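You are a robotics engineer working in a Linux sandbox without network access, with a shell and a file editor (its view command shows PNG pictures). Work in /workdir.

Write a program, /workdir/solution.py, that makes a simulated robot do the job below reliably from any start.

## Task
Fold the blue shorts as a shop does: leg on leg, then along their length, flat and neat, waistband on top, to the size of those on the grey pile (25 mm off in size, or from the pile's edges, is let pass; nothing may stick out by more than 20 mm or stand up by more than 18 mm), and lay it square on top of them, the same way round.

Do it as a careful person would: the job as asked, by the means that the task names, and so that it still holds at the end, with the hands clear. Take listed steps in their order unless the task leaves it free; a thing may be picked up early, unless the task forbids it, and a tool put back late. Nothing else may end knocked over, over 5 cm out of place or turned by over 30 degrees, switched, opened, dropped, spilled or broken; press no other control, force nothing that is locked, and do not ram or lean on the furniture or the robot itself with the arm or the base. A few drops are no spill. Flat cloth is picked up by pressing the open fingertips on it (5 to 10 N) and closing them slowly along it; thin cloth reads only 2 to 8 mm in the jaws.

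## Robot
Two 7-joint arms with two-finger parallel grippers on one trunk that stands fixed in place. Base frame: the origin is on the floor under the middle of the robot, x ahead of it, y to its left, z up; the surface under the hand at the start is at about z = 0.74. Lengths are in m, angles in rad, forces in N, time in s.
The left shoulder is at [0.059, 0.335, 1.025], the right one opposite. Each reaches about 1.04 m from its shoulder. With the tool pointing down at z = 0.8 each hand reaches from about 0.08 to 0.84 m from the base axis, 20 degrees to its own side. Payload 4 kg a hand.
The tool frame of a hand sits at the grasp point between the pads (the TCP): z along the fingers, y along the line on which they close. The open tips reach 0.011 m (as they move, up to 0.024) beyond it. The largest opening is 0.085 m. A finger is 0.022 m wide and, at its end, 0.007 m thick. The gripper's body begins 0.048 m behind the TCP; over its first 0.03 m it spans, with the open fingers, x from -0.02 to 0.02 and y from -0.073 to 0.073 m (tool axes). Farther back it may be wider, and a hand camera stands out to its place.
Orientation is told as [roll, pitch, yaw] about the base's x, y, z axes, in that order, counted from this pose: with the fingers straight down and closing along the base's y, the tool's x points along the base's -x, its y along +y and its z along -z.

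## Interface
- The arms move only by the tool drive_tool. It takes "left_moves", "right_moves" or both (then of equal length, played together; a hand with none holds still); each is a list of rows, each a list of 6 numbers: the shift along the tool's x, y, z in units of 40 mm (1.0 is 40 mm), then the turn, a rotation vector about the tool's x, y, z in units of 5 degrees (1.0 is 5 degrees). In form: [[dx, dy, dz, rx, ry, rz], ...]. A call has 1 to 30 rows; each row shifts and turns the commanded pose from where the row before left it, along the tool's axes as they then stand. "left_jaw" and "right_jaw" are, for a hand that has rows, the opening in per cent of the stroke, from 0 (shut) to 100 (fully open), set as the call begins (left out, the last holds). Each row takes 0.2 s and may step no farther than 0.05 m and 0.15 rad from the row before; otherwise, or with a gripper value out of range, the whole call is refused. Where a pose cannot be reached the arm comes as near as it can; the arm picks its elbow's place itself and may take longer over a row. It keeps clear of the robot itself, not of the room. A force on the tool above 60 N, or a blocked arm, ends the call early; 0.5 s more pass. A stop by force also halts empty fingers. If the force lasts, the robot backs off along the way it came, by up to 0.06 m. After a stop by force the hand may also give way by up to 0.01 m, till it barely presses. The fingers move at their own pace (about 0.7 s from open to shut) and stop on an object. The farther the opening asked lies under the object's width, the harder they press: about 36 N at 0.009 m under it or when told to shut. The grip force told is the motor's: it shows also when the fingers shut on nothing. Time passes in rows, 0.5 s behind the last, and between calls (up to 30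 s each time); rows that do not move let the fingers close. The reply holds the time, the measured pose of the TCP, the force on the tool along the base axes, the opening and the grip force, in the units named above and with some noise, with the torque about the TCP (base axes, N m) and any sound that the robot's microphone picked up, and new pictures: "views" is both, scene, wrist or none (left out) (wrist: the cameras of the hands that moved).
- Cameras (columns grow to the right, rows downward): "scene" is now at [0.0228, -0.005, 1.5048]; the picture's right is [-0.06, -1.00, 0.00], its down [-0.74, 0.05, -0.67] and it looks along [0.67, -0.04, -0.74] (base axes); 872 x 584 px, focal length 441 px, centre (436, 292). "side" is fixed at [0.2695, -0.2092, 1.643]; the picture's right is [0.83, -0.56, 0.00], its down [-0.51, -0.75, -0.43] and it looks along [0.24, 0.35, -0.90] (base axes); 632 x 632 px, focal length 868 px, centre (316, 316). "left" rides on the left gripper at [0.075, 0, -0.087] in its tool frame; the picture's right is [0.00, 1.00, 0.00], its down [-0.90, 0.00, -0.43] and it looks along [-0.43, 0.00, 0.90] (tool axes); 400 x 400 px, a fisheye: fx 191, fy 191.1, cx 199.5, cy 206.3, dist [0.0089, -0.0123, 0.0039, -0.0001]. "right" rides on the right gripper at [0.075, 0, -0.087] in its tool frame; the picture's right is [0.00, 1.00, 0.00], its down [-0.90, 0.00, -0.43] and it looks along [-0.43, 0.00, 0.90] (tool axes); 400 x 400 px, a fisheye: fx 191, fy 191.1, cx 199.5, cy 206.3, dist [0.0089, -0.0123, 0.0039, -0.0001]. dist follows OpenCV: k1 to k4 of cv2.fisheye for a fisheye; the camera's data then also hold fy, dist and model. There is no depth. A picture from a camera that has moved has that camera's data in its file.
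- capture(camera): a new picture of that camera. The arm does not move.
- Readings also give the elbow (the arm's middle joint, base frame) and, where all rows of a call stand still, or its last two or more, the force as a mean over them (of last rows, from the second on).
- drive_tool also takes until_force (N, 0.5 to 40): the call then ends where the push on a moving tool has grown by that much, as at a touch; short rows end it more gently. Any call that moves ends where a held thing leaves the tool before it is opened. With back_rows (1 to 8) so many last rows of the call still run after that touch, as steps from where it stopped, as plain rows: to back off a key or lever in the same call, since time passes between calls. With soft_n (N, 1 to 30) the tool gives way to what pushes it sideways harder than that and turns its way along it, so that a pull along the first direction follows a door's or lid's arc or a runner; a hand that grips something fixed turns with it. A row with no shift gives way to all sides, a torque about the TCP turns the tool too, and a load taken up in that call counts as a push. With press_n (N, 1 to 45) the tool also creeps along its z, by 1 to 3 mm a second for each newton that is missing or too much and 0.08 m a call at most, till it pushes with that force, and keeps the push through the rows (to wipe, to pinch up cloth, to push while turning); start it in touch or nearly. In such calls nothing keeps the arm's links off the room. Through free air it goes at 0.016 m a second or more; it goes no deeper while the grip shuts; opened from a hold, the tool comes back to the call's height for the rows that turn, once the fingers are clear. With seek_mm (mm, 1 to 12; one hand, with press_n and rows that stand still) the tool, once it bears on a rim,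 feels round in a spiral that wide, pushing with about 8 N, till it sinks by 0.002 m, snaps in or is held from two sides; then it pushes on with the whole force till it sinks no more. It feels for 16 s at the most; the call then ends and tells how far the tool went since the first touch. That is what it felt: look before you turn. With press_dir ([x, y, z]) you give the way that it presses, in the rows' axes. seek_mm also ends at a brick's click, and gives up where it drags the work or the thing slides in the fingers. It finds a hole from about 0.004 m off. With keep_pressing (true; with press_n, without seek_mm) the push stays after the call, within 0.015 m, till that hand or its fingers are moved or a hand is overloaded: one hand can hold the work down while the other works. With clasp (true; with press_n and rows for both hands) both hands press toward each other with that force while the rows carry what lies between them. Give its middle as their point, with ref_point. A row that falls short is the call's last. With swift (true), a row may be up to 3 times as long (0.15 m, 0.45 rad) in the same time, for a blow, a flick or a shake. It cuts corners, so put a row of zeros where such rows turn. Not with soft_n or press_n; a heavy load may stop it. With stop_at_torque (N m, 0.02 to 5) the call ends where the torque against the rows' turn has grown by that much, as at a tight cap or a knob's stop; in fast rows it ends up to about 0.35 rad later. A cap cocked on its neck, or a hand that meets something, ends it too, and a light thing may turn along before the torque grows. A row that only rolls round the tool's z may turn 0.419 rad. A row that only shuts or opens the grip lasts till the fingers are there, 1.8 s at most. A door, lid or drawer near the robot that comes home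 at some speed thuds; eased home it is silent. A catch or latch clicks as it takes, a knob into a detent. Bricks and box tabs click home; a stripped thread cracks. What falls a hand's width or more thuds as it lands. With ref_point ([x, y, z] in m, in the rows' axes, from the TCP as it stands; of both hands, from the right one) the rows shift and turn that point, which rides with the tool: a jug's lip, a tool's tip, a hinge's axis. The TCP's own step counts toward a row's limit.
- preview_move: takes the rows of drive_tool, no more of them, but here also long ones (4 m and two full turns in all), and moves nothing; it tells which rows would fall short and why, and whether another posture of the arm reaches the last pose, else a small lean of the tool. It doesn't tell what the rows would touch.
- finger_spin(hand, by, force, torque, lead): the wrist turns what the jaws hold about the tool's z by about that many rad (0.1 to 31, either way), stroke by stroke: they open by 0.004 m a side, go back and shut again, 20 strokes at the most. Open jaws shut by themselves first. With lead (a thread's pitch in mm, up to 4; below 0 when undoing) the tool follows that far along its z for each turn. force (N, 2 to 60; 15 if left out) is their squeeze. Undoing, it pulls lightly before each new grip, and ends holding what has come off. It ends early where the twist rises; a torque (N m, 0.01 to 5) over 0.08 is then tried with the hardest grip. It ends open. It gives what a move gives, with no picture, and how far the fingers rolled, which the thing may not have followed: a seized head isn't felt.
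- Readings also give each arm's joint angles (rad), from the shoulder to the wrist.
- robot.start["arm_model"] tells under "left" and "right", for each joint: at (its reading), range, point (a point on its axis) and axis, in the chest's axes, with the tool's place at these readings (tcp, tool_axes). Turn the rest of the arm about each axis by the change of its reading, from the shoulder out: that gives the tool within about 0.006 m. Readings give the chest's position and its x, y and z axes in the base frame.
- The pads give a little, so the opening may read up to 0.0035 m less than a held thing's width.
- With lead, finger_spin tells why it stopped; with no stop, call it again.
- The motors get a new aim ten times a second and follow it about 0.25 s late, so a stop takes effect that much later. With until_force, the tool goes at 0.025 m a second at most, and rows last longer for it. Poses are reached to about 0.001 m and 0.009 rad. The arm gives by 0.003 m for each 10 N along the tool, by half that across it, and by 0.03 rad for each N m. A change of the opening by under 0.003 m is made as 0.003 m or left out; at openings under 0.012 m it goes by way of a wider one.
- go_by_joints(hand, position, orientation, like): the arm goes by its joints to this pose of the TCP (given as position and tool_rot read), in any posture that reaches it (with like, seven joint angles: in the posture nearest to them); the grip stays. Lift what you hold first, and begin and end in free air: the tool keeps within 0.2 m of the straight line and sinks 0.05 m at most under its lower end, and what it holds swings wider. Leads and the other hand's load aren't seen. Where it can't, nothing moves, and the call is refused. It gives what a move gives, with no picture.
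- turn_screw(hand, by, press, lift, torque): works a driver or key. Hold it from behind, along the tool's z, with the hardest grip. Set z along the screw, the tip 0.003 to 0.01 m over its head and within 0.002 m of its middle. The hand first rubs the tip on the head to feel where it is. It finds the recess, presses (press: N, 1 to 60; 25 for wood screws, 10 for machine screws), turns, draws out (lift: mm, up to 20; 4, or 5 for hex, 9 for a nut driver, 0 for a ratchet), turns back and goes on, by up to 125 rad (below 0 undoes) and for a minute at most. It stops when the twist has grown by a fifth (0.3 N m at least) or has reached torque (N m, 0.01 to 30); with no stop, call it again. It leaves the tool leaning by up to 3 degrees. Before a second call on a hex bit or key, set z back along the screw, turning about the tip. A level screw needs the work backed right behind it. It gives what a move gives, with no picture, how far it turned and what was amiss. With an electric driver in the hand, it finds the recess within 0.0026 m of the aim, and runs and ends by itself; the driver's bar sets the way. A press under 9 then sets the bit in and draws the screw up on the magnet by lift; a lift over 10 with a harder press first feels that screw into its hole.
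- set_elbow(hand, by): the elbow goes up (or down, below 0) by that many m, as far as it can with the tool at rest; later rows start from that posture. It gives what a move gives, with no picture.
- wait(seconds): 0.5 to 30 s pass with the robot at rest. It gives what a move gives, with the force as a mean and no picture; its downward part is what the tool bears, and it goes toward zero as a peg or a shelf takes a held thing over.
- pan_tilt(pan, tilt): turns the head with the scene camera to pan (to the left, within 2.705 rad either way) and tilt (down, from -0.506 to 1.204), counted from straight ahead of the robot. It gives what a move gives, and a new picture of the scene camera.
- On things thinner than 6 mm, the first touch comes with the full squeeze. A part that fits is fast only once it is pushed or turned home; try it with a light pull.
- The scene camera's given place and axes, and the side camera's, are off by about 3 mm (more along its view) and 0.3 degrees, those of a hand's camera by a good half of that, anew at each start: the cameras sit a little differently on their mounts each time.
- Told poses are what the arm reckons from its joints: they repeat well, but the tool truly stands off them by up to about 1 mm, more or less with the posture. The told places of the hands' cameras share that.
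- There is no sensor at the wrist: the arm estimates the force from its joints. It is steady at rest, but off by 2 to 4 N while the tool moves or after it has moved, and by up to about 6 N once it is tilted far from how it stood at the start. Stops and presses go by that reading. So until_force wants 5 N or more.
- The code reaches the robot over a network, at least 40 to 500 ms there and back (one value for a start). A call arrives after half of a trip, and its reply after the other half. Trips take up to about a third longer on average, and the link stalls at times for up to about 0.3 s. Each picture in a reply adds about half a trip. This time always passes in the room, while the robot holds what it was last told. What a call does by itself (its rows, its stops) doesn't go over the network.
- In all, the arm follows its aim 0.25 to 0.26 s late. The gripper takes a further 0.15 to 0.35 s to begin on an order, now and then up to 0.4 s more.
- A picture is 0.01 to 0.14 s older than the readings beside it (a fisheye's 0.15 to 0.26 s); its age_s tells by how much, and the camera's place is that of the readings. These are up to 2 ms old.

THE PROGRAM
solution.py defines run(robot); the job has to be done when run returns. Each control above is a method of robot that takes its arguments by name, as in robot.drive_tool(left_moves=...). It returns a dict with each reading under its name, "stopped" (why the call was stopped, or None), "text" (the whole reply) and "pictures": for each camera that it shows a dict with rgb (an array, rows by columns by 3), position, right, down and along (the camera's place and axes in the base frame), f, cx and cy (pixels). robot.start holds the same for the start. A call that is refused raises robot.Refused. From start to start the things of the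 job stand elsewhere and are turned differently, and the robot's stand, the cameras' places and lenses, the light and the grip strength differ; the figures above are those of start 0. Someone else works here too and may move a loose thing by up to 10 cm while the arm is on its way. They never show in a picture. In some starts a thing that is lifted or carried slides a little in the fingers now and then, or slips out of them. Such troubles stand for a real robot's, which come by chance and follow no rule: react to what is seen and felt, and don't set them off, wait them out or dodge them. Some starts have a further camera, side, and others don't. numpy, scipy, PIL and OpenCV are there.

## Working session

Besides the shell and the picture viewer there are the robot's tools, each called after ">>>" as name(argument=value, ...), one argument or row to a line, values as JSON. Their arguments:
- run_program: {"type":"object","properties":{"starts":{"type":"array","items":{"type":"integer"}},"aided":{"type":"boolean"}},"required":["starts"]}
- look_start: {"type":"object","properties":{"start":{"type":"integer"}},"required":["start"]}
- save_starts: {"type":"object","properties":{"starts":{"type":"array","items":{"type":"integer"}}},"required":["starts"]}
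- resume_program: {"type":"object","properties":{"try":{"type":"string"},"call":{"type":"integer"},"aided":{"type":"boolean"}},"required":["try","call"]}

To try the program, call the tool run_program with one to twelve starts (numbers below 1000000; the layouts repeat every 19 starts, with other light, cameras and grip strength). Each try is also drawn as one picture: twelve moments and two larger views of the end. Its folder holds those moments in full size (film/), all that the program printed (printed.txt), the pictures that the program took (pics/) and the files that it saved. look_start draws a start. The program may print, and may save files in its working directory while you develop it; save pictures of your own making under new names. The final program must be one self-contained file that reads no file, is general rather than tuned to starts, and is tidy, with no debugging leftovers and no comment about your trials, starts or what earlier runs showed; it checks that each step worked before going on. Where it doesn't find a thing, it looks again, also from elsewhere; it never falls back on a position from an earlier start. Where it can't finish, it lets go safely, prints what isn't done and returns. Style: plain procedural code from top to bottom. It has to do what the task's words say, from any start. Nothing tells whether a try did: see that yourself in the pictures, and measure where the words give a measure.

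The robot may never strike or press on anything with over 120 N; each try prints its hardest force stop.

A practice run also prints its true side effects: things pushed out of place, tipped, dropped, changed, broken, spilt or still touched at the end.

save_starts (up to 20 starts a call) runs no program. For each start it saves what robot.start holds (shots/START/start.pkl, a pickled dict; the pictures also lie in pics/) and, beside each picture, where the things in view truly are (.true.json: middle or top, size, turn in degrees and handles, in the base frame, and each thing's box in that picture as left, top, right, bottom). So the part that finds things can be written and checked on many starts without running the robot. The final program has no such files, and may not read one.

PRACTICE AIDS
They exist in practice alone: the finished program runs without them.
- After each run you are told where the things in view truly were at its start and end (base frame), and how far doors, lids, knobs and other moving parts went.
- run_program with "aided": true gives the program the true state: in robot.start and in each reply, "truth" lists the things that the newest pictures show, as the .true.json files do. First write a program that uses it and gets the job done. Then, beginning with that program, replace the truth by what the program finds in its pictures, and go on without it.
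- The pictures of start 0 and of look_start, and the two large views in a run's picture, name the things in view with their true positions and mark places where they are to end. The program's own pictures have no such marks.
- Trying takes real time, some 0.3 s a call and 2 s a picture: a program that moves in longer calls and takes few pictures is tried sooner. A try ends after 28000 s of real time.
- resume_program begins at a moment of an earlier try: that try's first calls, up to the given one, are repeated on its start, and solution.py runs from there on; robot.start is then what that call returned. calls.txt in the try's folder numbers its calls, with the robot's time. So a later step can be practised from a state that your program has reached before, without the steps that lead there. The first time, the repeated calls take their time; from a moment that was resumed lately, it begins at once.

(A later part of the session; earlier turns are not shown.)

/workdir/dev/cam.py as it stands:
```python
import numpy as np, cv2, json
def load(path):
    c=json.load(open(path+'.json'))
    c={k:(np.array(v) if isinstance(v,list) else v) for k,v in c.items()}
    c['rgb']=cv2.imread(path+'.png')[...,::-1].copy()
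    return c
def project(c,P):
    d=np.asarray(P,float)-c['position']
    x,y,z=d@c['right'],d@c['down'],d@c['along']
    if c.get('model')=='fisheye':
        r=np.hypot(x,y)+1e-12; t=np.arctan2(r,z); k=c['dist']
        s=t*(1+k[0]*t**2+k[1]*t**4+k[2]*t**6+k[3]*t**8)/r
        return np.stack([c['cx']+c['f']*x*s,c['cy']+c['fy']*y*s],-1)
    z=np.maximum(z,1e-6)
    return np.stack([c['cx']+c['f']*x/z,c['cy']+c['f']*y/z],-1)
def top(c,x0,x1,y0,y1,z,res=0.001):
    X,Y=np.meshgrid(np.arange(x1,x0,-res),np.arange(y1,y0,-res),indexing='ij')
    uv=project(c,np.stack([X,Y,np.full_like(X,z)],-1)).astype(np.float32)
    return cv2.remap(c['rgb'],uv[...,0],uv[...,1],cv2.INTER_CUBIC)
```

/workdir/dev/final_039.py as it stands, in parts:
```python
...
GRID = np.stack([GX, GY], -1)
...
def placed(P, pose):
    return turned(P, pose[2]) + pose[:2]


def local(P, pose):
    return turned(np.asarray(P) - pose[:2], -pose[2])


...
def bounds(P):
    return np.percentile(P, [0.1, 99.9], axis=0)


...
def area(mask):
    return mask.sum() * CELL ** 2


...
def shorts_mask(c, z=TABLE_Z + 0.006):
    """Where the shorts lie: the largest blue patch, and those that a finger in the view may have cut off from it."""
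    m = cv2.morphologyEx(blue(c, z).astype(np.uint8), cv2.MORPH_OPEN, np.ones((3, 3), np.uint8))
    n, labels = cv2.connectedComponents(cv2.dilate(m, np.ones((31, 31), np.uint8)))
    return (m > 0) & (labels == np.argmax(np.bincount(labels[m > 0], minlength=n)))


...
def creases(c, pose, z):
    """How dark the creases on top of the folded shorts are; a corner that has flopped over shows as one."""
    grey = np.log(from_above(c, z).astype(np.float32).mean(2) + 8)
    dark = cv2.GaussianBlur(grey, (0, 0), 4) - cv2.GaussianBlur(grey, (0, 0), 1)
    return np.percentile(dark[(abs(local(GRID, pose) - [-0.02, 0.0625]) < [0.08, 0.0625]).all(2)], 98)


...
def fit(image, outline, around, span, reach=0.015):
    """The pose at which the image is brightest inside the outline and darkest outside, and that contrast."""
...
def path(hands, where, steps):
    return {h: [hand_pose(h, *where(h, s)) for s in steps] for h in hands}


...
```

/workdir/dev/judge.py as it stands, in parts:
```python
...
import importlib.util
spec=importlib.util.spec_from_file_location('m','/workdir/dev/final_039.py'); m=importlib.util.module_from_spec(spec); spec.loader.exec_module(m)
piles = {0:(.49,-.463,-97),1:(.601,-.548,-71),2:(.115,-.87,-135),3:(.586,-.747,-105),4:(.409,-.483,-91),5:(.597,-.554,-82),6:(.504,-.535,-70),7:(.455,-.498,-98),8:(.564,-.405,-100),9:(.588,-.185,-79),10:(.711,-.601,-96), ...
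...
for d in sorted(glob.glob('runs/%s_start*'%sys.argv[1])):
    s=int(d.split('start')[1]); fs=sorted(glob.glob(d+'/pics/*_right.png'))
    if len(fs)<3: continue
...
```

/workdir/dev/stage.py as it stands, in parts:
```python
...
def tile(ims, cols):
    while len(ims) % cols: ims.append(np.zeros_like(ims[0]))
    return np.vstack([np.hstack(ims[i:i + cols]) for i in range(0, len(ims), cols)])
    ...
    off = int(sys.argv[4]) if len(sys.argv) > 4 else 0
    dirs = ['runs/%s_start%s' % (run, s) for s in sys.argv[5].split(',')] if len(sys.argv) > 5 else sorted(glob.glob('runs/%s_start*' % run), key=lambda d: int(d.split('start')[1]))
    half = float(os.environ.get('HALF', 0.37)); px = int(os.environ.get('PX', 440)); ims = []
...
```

View /workdir/dev/v.png

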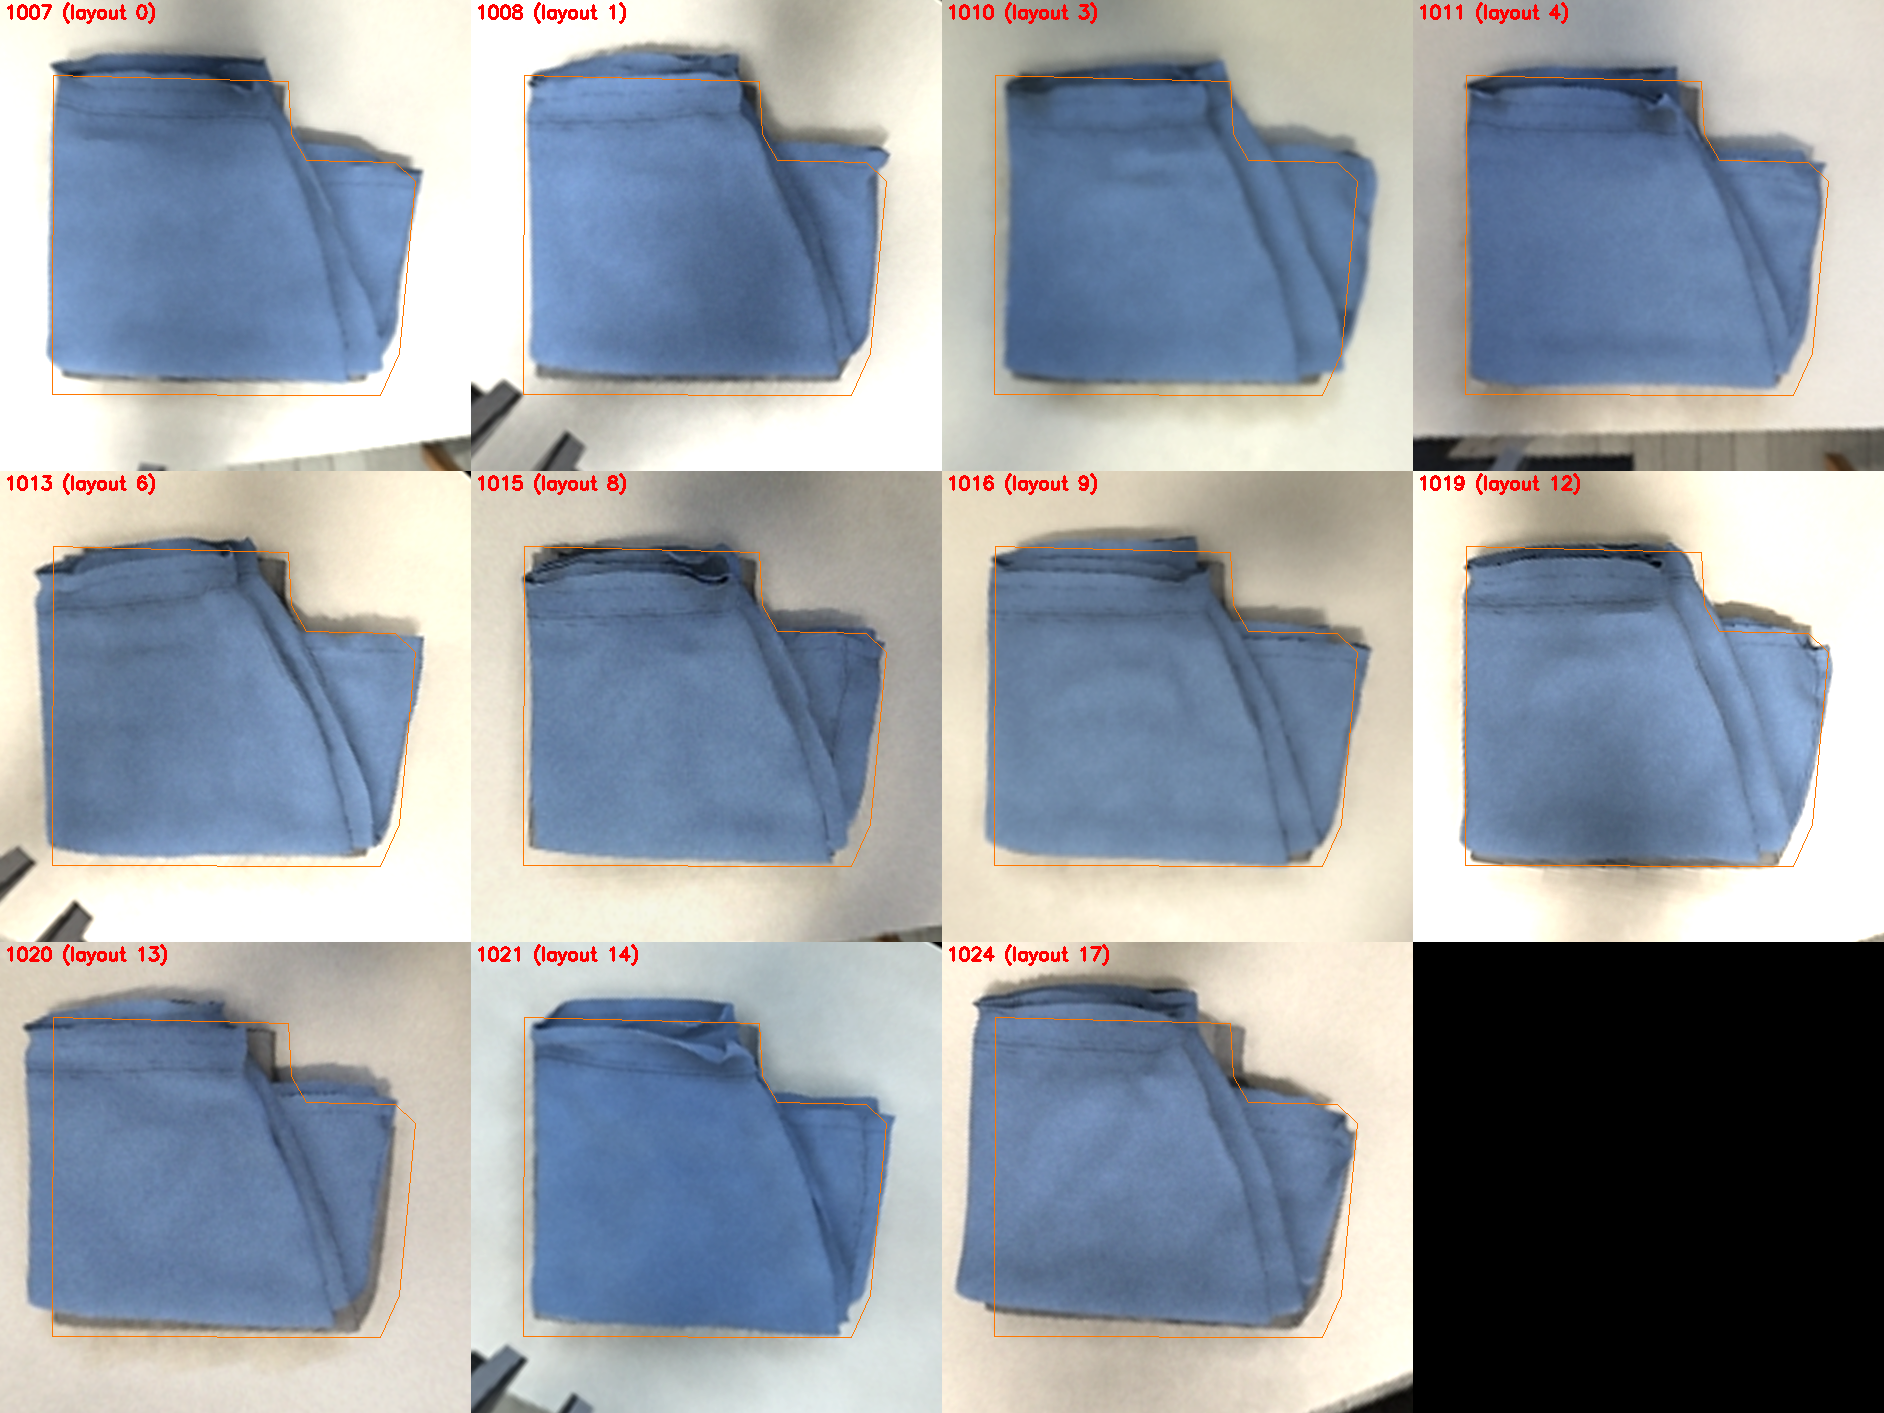

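```bash
cd /workdir; cat > /tmp/b.py <<'E'
import glob,re,numpy as np,json
def loc(P,p):
    c,s=np.cos(p[2]),np.sin(p[2]); d=np.array(P)[...,:2]-p[:2]
    return np.stack([d[...,0]*c+d[...,1]*s,-d[...,0]*s+d[...,1]*c],-1)
A=[]
for d in sorted(glob.glob('runs/03[3-7]_start*')):
    try: L=open(d+'/log.txt').read().split('\n')
    except: continue
    i=[k for k,l in enumerate(L) if '] RESULT' in l]
    if not i: continue
    i=i[-1]
    pl=[l for l in L[:i] if '] pile ' in l][-1]
    v=re.findall(r'\[([-0-9., ]+)\]',pl.split('] pile ')[1])
    if len(v)<2: continue
    est,tru=[np.array(eval(x)) for x in v]
    T=[l for l in L[:i] if 'TRUTH' in l][-1]
    parts=eval('['+re.sub(r'\] \[','], [',T.split('TRUTH ')[1].split(' ',2)[2])+']')
    own,neck,cor=parts
    C=loc(cor,tru); O=loc(own,tru); N=loc(neck,tru)
    allp=np.vstack([C,O,[N]])
    r=[*(loc(est,tru)*1000),np.degrees(est[2]-tru[2]),*(allp.min(0)*1000),*(allp.max(0)*1000)]
    A.append(r); print(d[5:],np.round(r).tolist(), L[i].split('RESULT')[1])
A=np.array(A); print(np.round(np.median(A,0),1),np.round(A.std(0),1))
E
python3 /tmp/b.py; python3 - <<'E'
import json
for s in (0,9):
  for o in json.load(open('/workdir/shots/%d/pics/000_scene.true.json'%s))['things']:
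    if 'grey' in o['name']: print(o)
E
```

```text
033_start100 [6.0, 1.0, -0.0, -116.0, -143.0, 140.0, 156.0]  [0.009, 0.002] 0.016 0.914 0.07 [[0.012, 0.014], [0.001, -0.004]]
033_start101 [4.0, -0.0, -1.0, -131.0, -157.0, 132.0, 152.0]  [-0.004, -0.005] 0.014 0.891 0.069 [[0.001, 0.005], [-0.012, -0.008]]
033_start103 [11.0, 3.0, -1.0, -108.0, -150.0, 149.0, 155.0]  [0.005, -0.004] -0.001 0.91 0.071 [[0.009, 0.001], [0.001, -0.005]]
033_start104 [11.0, 4.0, -1.0, -109.0, -143.0, 141.0, 157.0]  [0.003, 0.002] 0.037 0.964 0.073 [[0.003, 0.013], [-0.002, -0.002]]
033_start107 [7.0, 2.0, -1.0, -130.0, -157.0, 142.0, 153.0]  [0.002, -0.002] 0.007 0.869 0.068 [[0.005, 0.01], [-0.008, -0.009]]
033_start108 [9.0, 4.0, -0.0, -112.0, -148.0, 155.0, 167.0]  [0.019, 0.011] 0.081 0.753 0.068 [[0.015, 0.012], [0.008, 0.01]]
033_start110 [9.0, -2.0, -0.0, -126.0, -153.0, 131.0, 147.0]  [0.003, -0.005] 0.032 0.933 0.07 [[0.005, 0.007], [-0.005, -0.013]]
033_start112 [-1.0, 3.0, -2.0, -132.0, -170.0, 130.0, 160.0]  [-0.002, 0.005] 0.06 0.755 0.073 [[0.0, -0.003], [-0.012, 0.007]]
033_start96 [7.0, -0.0, -0.0, -125.0, -165.0, 150.0, 148.0]  [0.007, -0.01] -0.017 0.903 0.069 [[0.01, 0.001], [0.004, -0.016]]
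033_start99 [7.0, 4.0, -0.0, -130.0, -144.0, 134.0, 169.0]  [0.0, 0.007] 0.074 0.898 0.07 [[-0.001, 0.018], [-0.011, 0.007]]
034_start117 [6.0, 3.0, -1.0, -111.0, -163.0, 145.0, 156.0]  [0.007, -0.001] 0.035 0.894 0.071 [[0.01, 0.001], [-0.003, -0.005]]
034_start123 [12.0, 0.0, 0.0, -124.0, -144.0, 129.0, 143.0]  [-0.005, -0.01] 0.01 0.801 0.07 [[-0.005, 0.009], [-0.001, -0.014]]
034_start125 [7.0, 3.0, -2.0, -130.0, -158.0, 140.0, 159.0]  [0.007, -0.003] 0.042 0.94 0.072 [[0.01, 0.002], [-0.002, -0.003]]
034_start127 [10.0, 2.0, 1.0, -120.0, -151.0, 145.0, 153.0]  [0.006, -0.004] 0.052 0.883 0.071 [[0.007, 0.01], [-0.006, -0.01]]
034_start128 [5.0, 2.0, -0.0, -122.0, -124.0, 134.0, 152.0]  [0.001, -0.001] 0.033 0.856 0.07 [[0.004, 0.01], [-0.009, -0.006]]
034_start131 [7.0, 6.0, -1.0, -121.0, -154.0, 149.0, 163.0]  [-0.003, 0.003] 0.013 0.902 0.07 [[0.001, 0.013], [-0.005, 0.0]]
034_start133 [5.0, 3.0, -0.0, -117.0, -144.0, 136.0, 137.0]  [0.006, -0.004] 0.078 0.789 0.068 [[0.007, 0.014], [-0.007, -0.014]]
034_start150 [11.0, 3.0, -0.0, -126.0, -140.0, 143.0, 175.0]  [-0.007, 0.008] 0.057 0.911 0.072 [[-0.007, 0.013], [-0.006, 0.016]]
036_start152 [5.0, 3.0, -0.0, -111.0, -156.0, 131.0, 153.0]  [0.013, -0.002] 0.008 0.728 0.068 [[0.012, 0.01], [-0.017, -0.006]]
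036_start155 [5.0, -1.0, -3.0, -122.0, -163.0, 129.0, 150.0]  [0.003, -0.001] 0.024 0.917 0.071 [[0.006, 0.009], [-0.005, -0.006]]
036_start161 [11.0, 1.0, 0.0, -112.0, -159.0, 141.0, 156.0]  [0.006, -0.003] 0.041 0.846 0.073 [[0.008, 0.005], [-0.001, -0.001]]
036_start162 [4.0, -1.0, -2.0, -132.0, -150.0, 117.0, 154.0]  [0.004, 0.003] 0.009 0.696 0.067 [[0.007, 0.017], [-0.017, -0.003]]
036_start165 [12.0, 2.0, 1.0, -111.0, -174.0, 138.0, 153.0]  [0.004, -0.008] -0.016 0.884 0.073 [[0.005, -0.007], [0.005, -0.008]]
036_start166 [5.0, 2.0, -0.0, -121.0, -155.0, 136.0, 151.0]  [0.003, -0.007] 0.006 0.939 0.071 [[0.006, 0.004], [-0.001, -0.012]]
036_start169 [9.0, 5.0, -1.0, -118.0, -156.0, 141.0, 164.0]  [0.002, -0.003] -0.009 0.879 0.074 [[0.008, 0.002], [-0.003, 0.004]]
036_start181 [14.0, 1.0, -1.0, -100.0, -166.0, 139.0, 167.0]  [0.01, 0.002] 0.002 0.738 0.073 [[0.012, -0.006], [-0.01, 0.006]]
036_start185 [10.0, -1.0, -1.0, -113.0, -158.0, 148.0, 153.0]  [0.013, 0.001] 0.039 0.819 0.071 [[0.016, 0.01], [-0.002, -0.002]]
036_start200 [4.0, 1.0, 1.0, -121.0, -133.0, 132.0, 147.0]  [0.01, -0.002] 0.053 0.748 0.069 [[0.011, 0.021], [-0.002, -0.009]]
037_start191 [8.0, 1.0, -0.0, -113.0, -160.0, 148.0, 156.0]  [0.007, 0.002] 0.01 0.956 0.072 [[0.01, 0.006], [0.001, -0.002]]
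037_start194 [7.0, 1.0, -1.0, -117.0, -162.0, 139.0, 158.0]  [0.004, -0.003] 0.026 0.935 0.071 [[0.01, 0.004], [-0.003, -0.002]]
037_start195 [9.0, -0.0, 1.0, -116.0, -149.0, 133.0, 156.0]  [0.007, 0.001] 0.031 0.902 0.071 [[0.008, 0.012], [0.003, -0.001]]
037_start197 [7.0, 1.0, -1.0, -123.0, -155.0, 144.0, 156.0]  [0.002, -0.004] 0.05 0.941 0.071 [[0.002, 0.009], [-0.005, -0.008]]
037_start201 [6.0, -1.0, -2.0, -135.0, -162.0, 141.0, 145.0]  [0.004, -0.004] 0.015 0.932 0.07 [[0.007, 0.009], [-0.004, -0.009]]
037_start205 [5.0, -0.0, -0.0, -117.0, -144.0, 134.0, 164.0]  [0.005, -0.001] 0.005 0.842 0.072 [[0.012, 0.005], [-0.01, 0.007]]
037_start206 [7.0, 1.0, -2.0, -118.0, -162.0, 142.0, 151.0]  [-0.001, 0.001] -0.027 0.867 0.069 [[0.003, 0.0], [-0.006, -0.002]]
037_start208 [7.0, 2.0, -1.0, -120.0, -149.0, 137.0, 161.0]  [0.004, 0.002] 0.029 0.95 0.073 [[0.006, 0.006], [-0.003, 0.0]]
037_start219 [7.0, -1.0, -3.0, -126.0, -159.0, 144.0, 154.0]  [0.012, -0.008] 0.002 0.932 0.071 [[0.012, 0.003], [0.008, -0.014]]
037_start238 [11.0, 1.0, -1.0, -125.0, -151.0, 147.0, 174.0]  [0.001, -0.006] -0.002 0.832 0.073 [[0.006, -0.001], [0.006, 0.009]]
[   7.     1.3   -0.5 -120.3 -154.8  140.2  155.2] [2.9 1.9 0.9 7.8 9.8 7.4 7.9]
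{'name': 'folded grey shorts', 'centre': [0.49, -0.463, 0.764], 'size': [0.317, 0.278, 0.016], 'yaw': -97.0, 'tilt': 0, 'foot_top_z': [0.756, 0.772], 'box': [558, 302, 733, 426]}
{'name': 'folded grey shorts', 'centre': [0.483, -0.467, 0.748], 'size': [0.317, 0.278, 0.016], 'yaw': -100.0, 'tilt': 0, 'foot_top_z': [0.737, 0.758], 'box': [568, 311, 728, 429]}
{'name': 'folded grey shorts', 'centre': [0.588, -0.185, 0.764], 'size': [0.317, 0.278, 0.016], 'yaw': -79.0, 'tilt': 0, 'foot_top_z': [0.756, 0.772], 'box': [558, 282, 718, 410]}
{'name': 'folded grey shorts', 'centre': [0.585, -0.191, 0.748], 'size': [0.317, 0.278, 0.016], 'yaw': -82.0, 'tilt': 0, 'foot_top_z': [0.737, 0.758], 'box': [558, 355, 711, 413]}
```

```bash
cd /workdir; cat > /tmp/p.py <<'E'
import sys,glob,re,os; sys.path.insert(0,'/workdir/dev')
import numpy as np, cv2
from stage import tile
from cam import load, project
import importlib.util
spec=importlib.util.spec_from_file_location('m','/workdir/dev/final_039.py'); m=importlib.util.module_from_spec(spec); spec.loader.exec_module(m)
piles = {0:(.49,-.463,-97),1:(.601,-.548,-71),4:(.409,-.483,-91),6:(.504,-.535,-70),8:(.564,-.405,-100),14:(.689,-.47,-66)}
ims=[]
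for s in (1007,1008,1011,1013,1015,1021):
    d='runs/039_start%d'%s; x,y,a=piles[s%19]; pile=np.array([x,y,np.radians(a+90)])
    fs=sorted(glob.glob(d+'/pics/*_right.png'))
    for f,z in ((fs[-4],0.768),(fs[-1],0.779)):
        c=load(f[:-4])
        X,Y=np.meshgrid(np.arange(0.2,-0.2,-0.00085),np.arange(0.2,-0.2,-0.00085),indexing='ij')
        uv=project(c,np.dstack([m.placed(np.stack([X,Y],-1),pile),np.full_like(X,z)])).astype(np.float32)
        v=np.ascontiguousarray(cv2.remap(c['rgb'],uv[...,0],uv[...,1],cv2.INTER_CUBIC))
        R=np.array([(.139,.1585),(.139,-.1585),(-.139,-.1585),(-.139,.1585)])
        cv2.polylines(v,[np.round((0.2-R[:,::-1])/0.00085).astype(np.int32)],True,(255,120,0),1)
        cv2.putText(v,'%d'%s,(4,18),0,0.6,(255,0,0),2); ims.append(v)
cv2.imwrite('dev/v.png',tile(ims,4)[...,::-1])
E
python3 /tmp/p.py
```

```text
(no output)
```

View /workdir/dev/v.png

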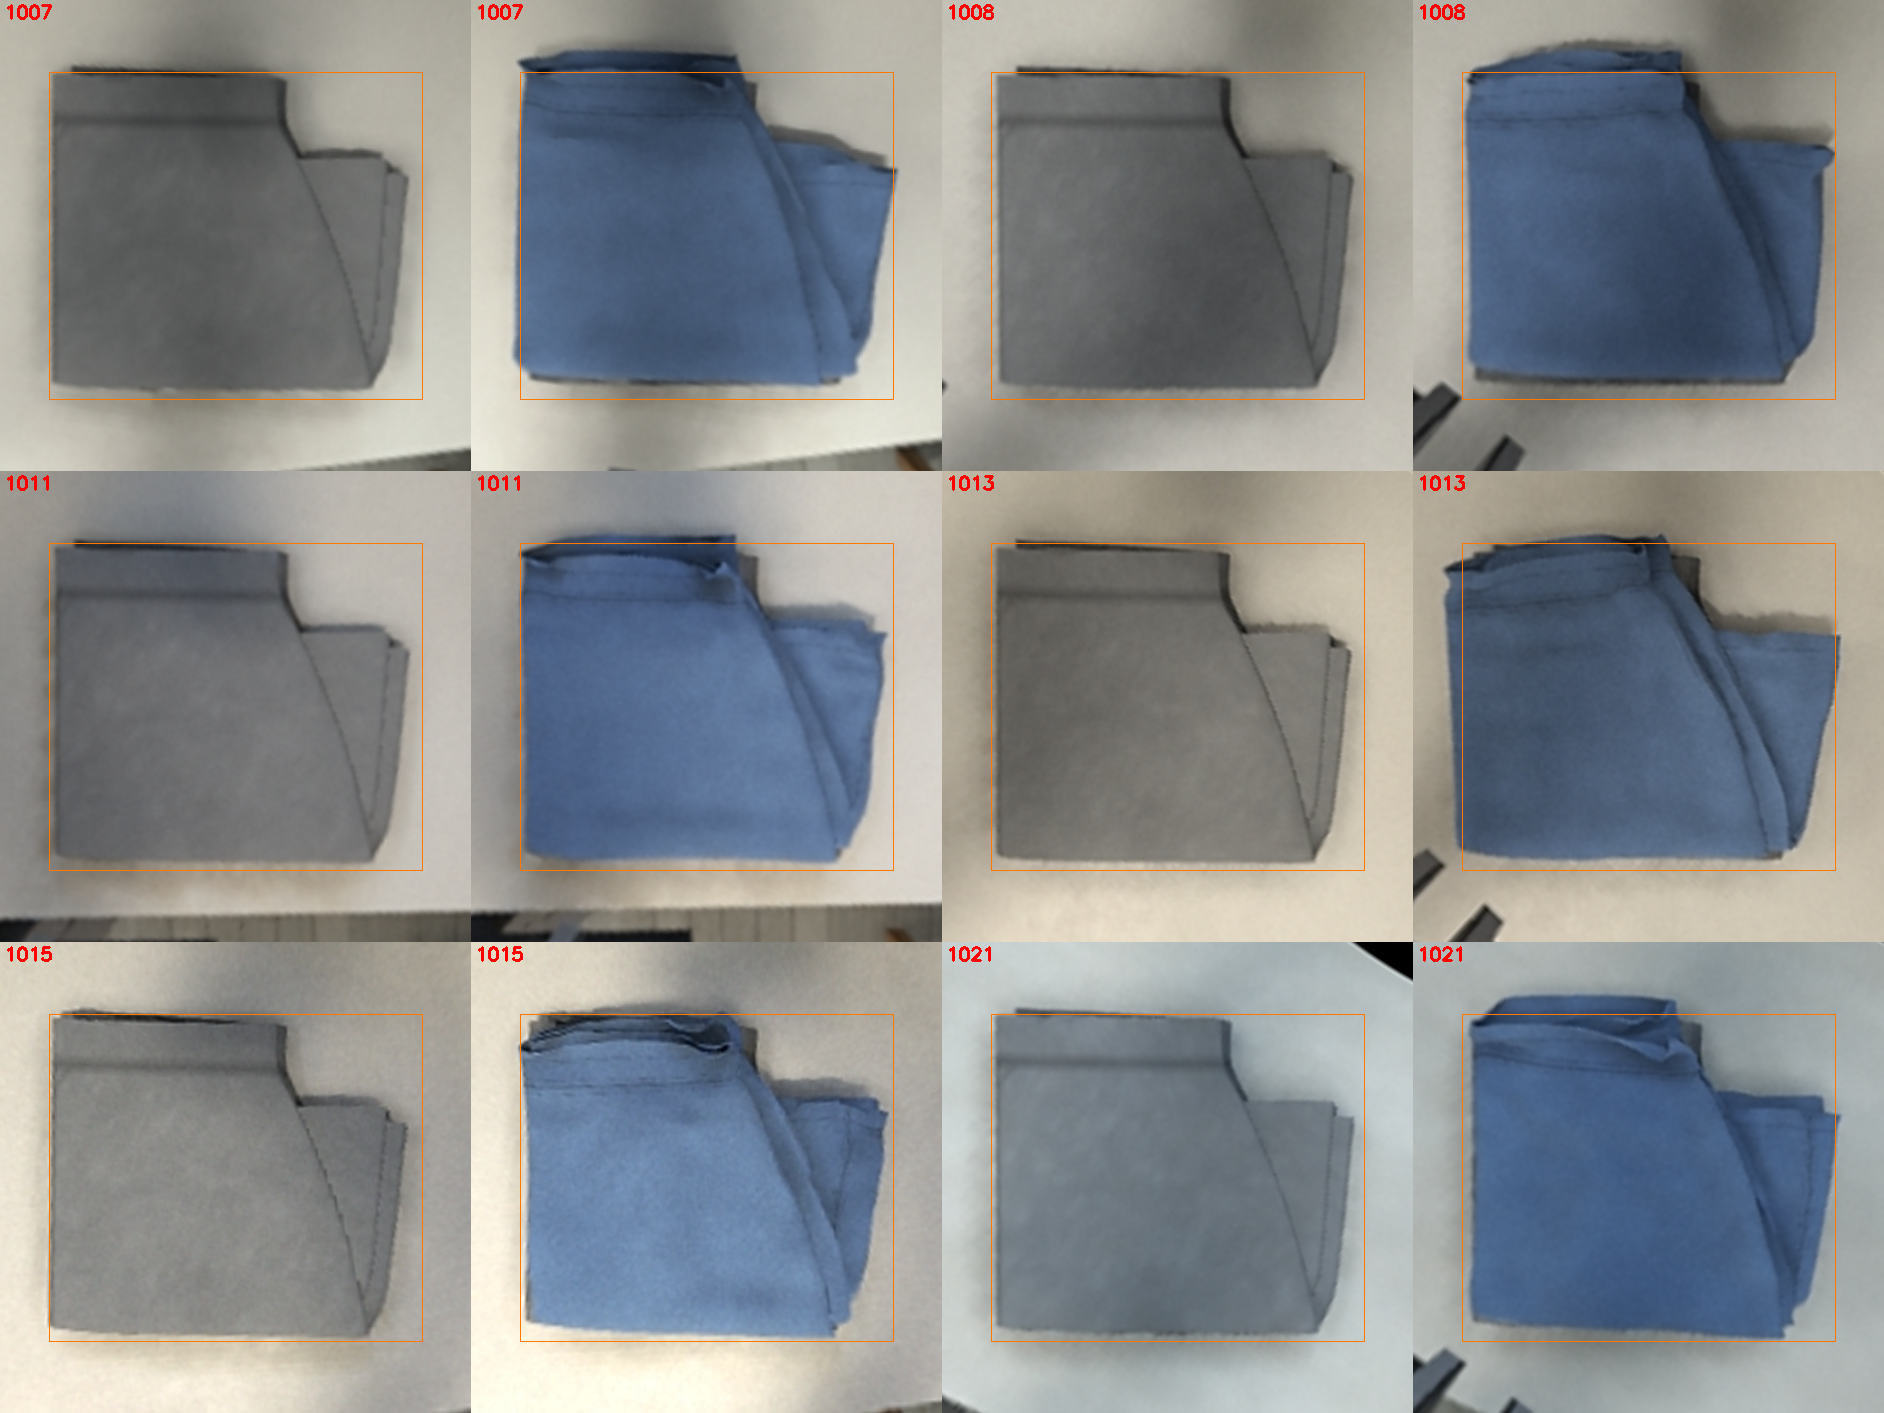

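View /workdir/runs/039_start1021/film.png

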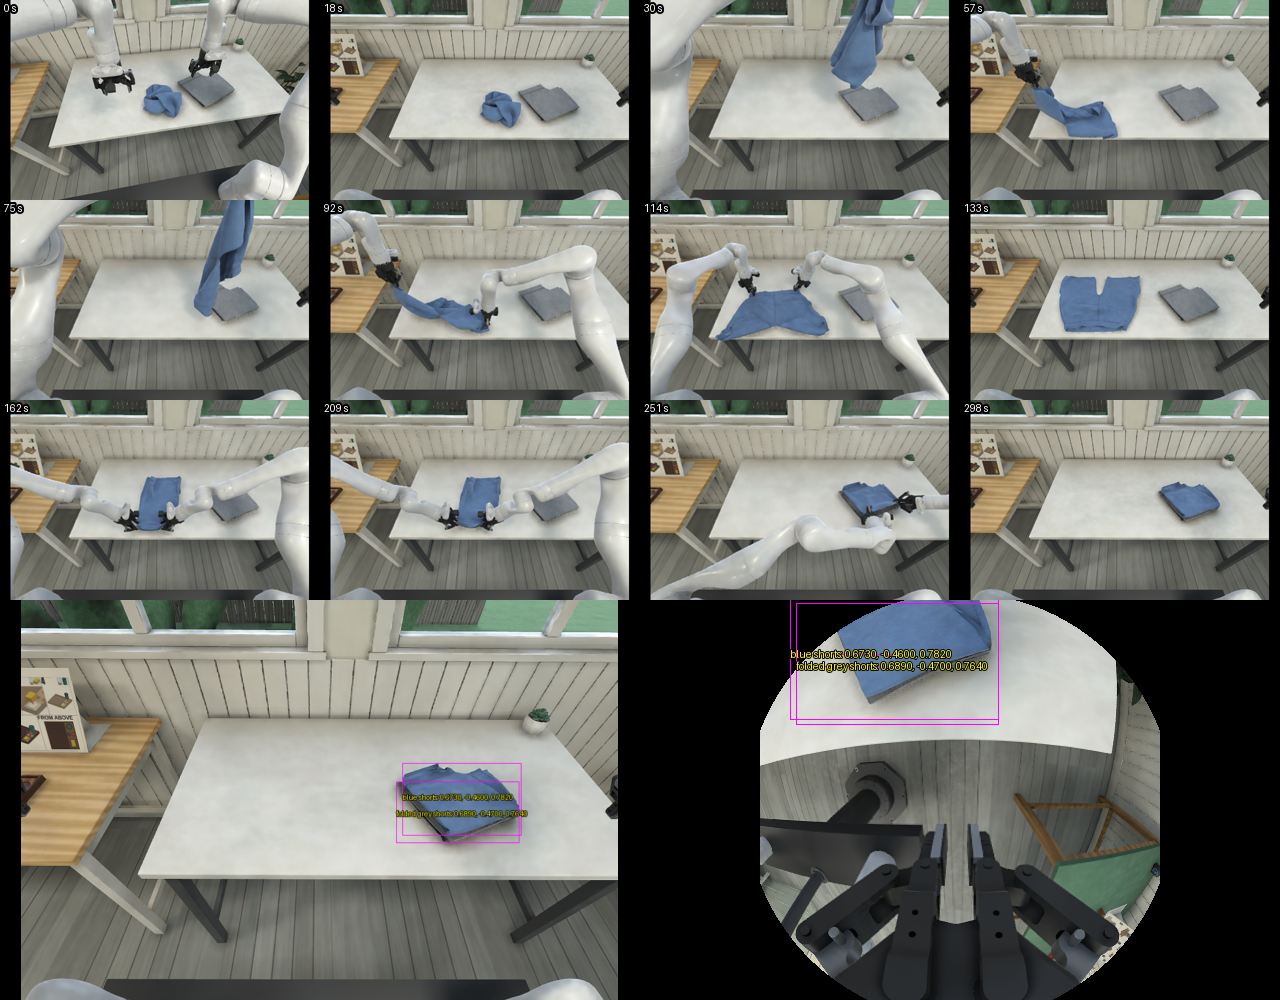

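```bash
cd /workdir; cat > dev/folded.py <<'E'
"""folded.py RUN: each close view of a packet on the table, with the gate's measures"""
import sys,glob,re,os; sys.path.insert(0,'/workdir/dev')
import numpy as np, cv2
from stage import tile
from cam import load, project
import importlib.util
spec=importlib.util.spec_from_file_location('m','/workdir/dev/final_039.py'); m=importlib.util.module_from_spec(spec); spec.loader.exec_module(m)
ims=[]
for d in sorted(glob.glob('runs/%s_start*'%sys.argv[1])):
    s=int(d.split('start')[1])
    for f in sorted(glob.glob(d+'/pics/*_left.png')):
        if os.path.exists(f.replace('left','right')): continue
        c=load(f[:-4])
        if c['position'][2]<1.02: continue
        z=0.752; mask=m.shorts_mask(c,z)
        if not 0.045<m.area(mask)<0.1: continue
        pose,con=m.fit(mask,m.FOLDED,0,25)
        if con.mean()<0.45: continue
        low,high=m.bounds(m.local(m.GRID[mask],pose)); pose[:2]=m.placed((low+high)/2,pose)
        t='%d %s c%.2f %s k%.3f'%(s,os.path.basename(f)[:3],con.mean(),np.round((high-low)*1000).astype(int),m.creases(c,pose,z)); print(t)
        X,Y=np.meshgrid(np.arange(0.19,-0.19,-0.001),np.arange(0.19,-0.19,-0.001),indexing='ij')
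        uv=project(c,np.dstack([m.placed(np.stack([X,Y],-1),pose),np.full_like(X,z)])).astype(np.float32)
        v=cv2.remap(c['rgb'],uv[...,0],uv[...,1],cv2.INTER_CUBIC).astype(float)
        v=np.ascontiguousarray(np.clip(v*165/np.median(v[160:240,120:200,2]),0,255).astype(np.uint8))
        cv2.putText(v,t,(4,16),0,0.5,(255,0,0),1); ims.append(v)
cv2.imwrite('dev/v.png',tile(ims,5)[...,::-1])
E
python3 dev/folded.py 039
```

```text
1007 103 c0.80 [270 315] k0.105
1007 194 c0.84 [273 311] k0.030
1008 144 c0.82 [280 305] k0.036
1010 108 c0.80 [272 306] k0.035
1011 139 c0.83 [273 304] k0.026
1013 166 c0.79 [277 323] k0.065
1013 253 c0.79 [276 322] k0.052
1015 091 c0.82 [275 294] k0.028
1016 101 c0.82 [276 315] k0.038
1019 105 c0.87 [272 303] k0.041
1020 113 c0.78 [271 309] k0.049
1021 119 c0.78 [283 301] k0.019
1024 123 c0.81 [278 315] k0.027
```

View /workdir/dev/v.png

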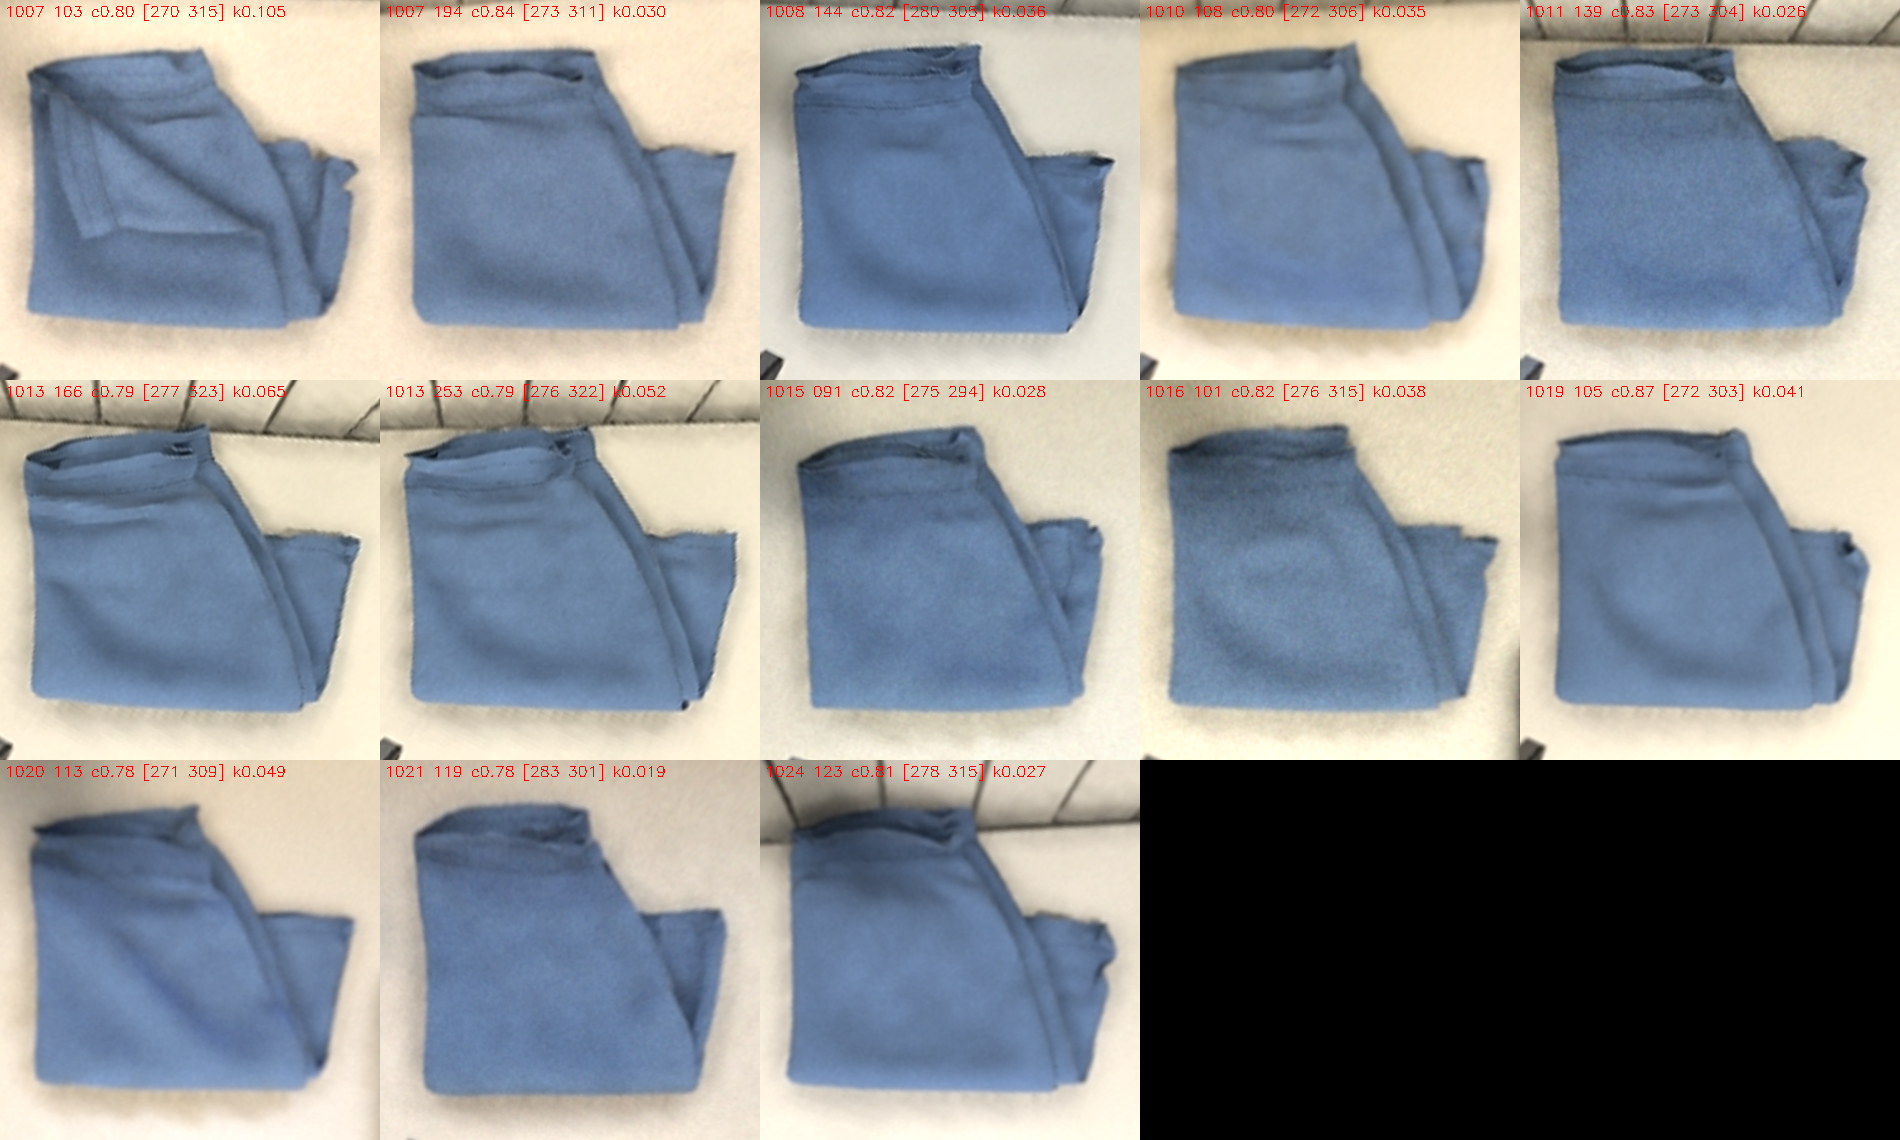

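```bash
cd /workdir; ls dev | head -80; wc -l solution.py dev/p1.py dev/p2.py dev/p3.py dev/head.txt
```

```text
abs.py
base.py
cam.py
chain.py
clear.py
dbg.py
dry.py
dry0.py
e1.py
e10.py
e11.py
e12.py
e13.py
e2.py
e3.py
e4.py
e5.py
e6.py
e7.py
e8.py
e9.py
e_arm.py
ed.py
ends.py
fake.py
faults.py
final.py
final_039.py
folded.py
head.txt
ik.py
judge.py
lays.py
lg.sh
lib0.py
lib1.py
lib2.py
lib3.py
lim.py
lint.py
m1.png
m2.png
marks.py
mk.sh
mont.py
motion.py
old11_p1.py
old11_p2.py
old11_p3.py
old2_p2.py
old2_p3.py
old3_p1.py
old3_p2.py
old3_p3.py
old4_p1.py
old4_p2.py
old4_p3.py
old5_p1.py
old5_p2.py
old5_p3.py
old6_p1.py
old6_p2.py
old6_p3.py
old7_p1.py
old7_p2.py
old7_p3.py
old8_p1.py
old8_p2.py
old8_p3.py
old9_p1.py
old9_p2.py
old9_p3.py
old_p1.py
old_p2.py
old_p3.py
p1.py
p2.py
p3.py
pick.py
queue.json
  1137 solution.py
   254 dev/p1.py
   509 dev/p2.py
   393 dev/p3.py
     7 dev/head.txt
  2300 total
```

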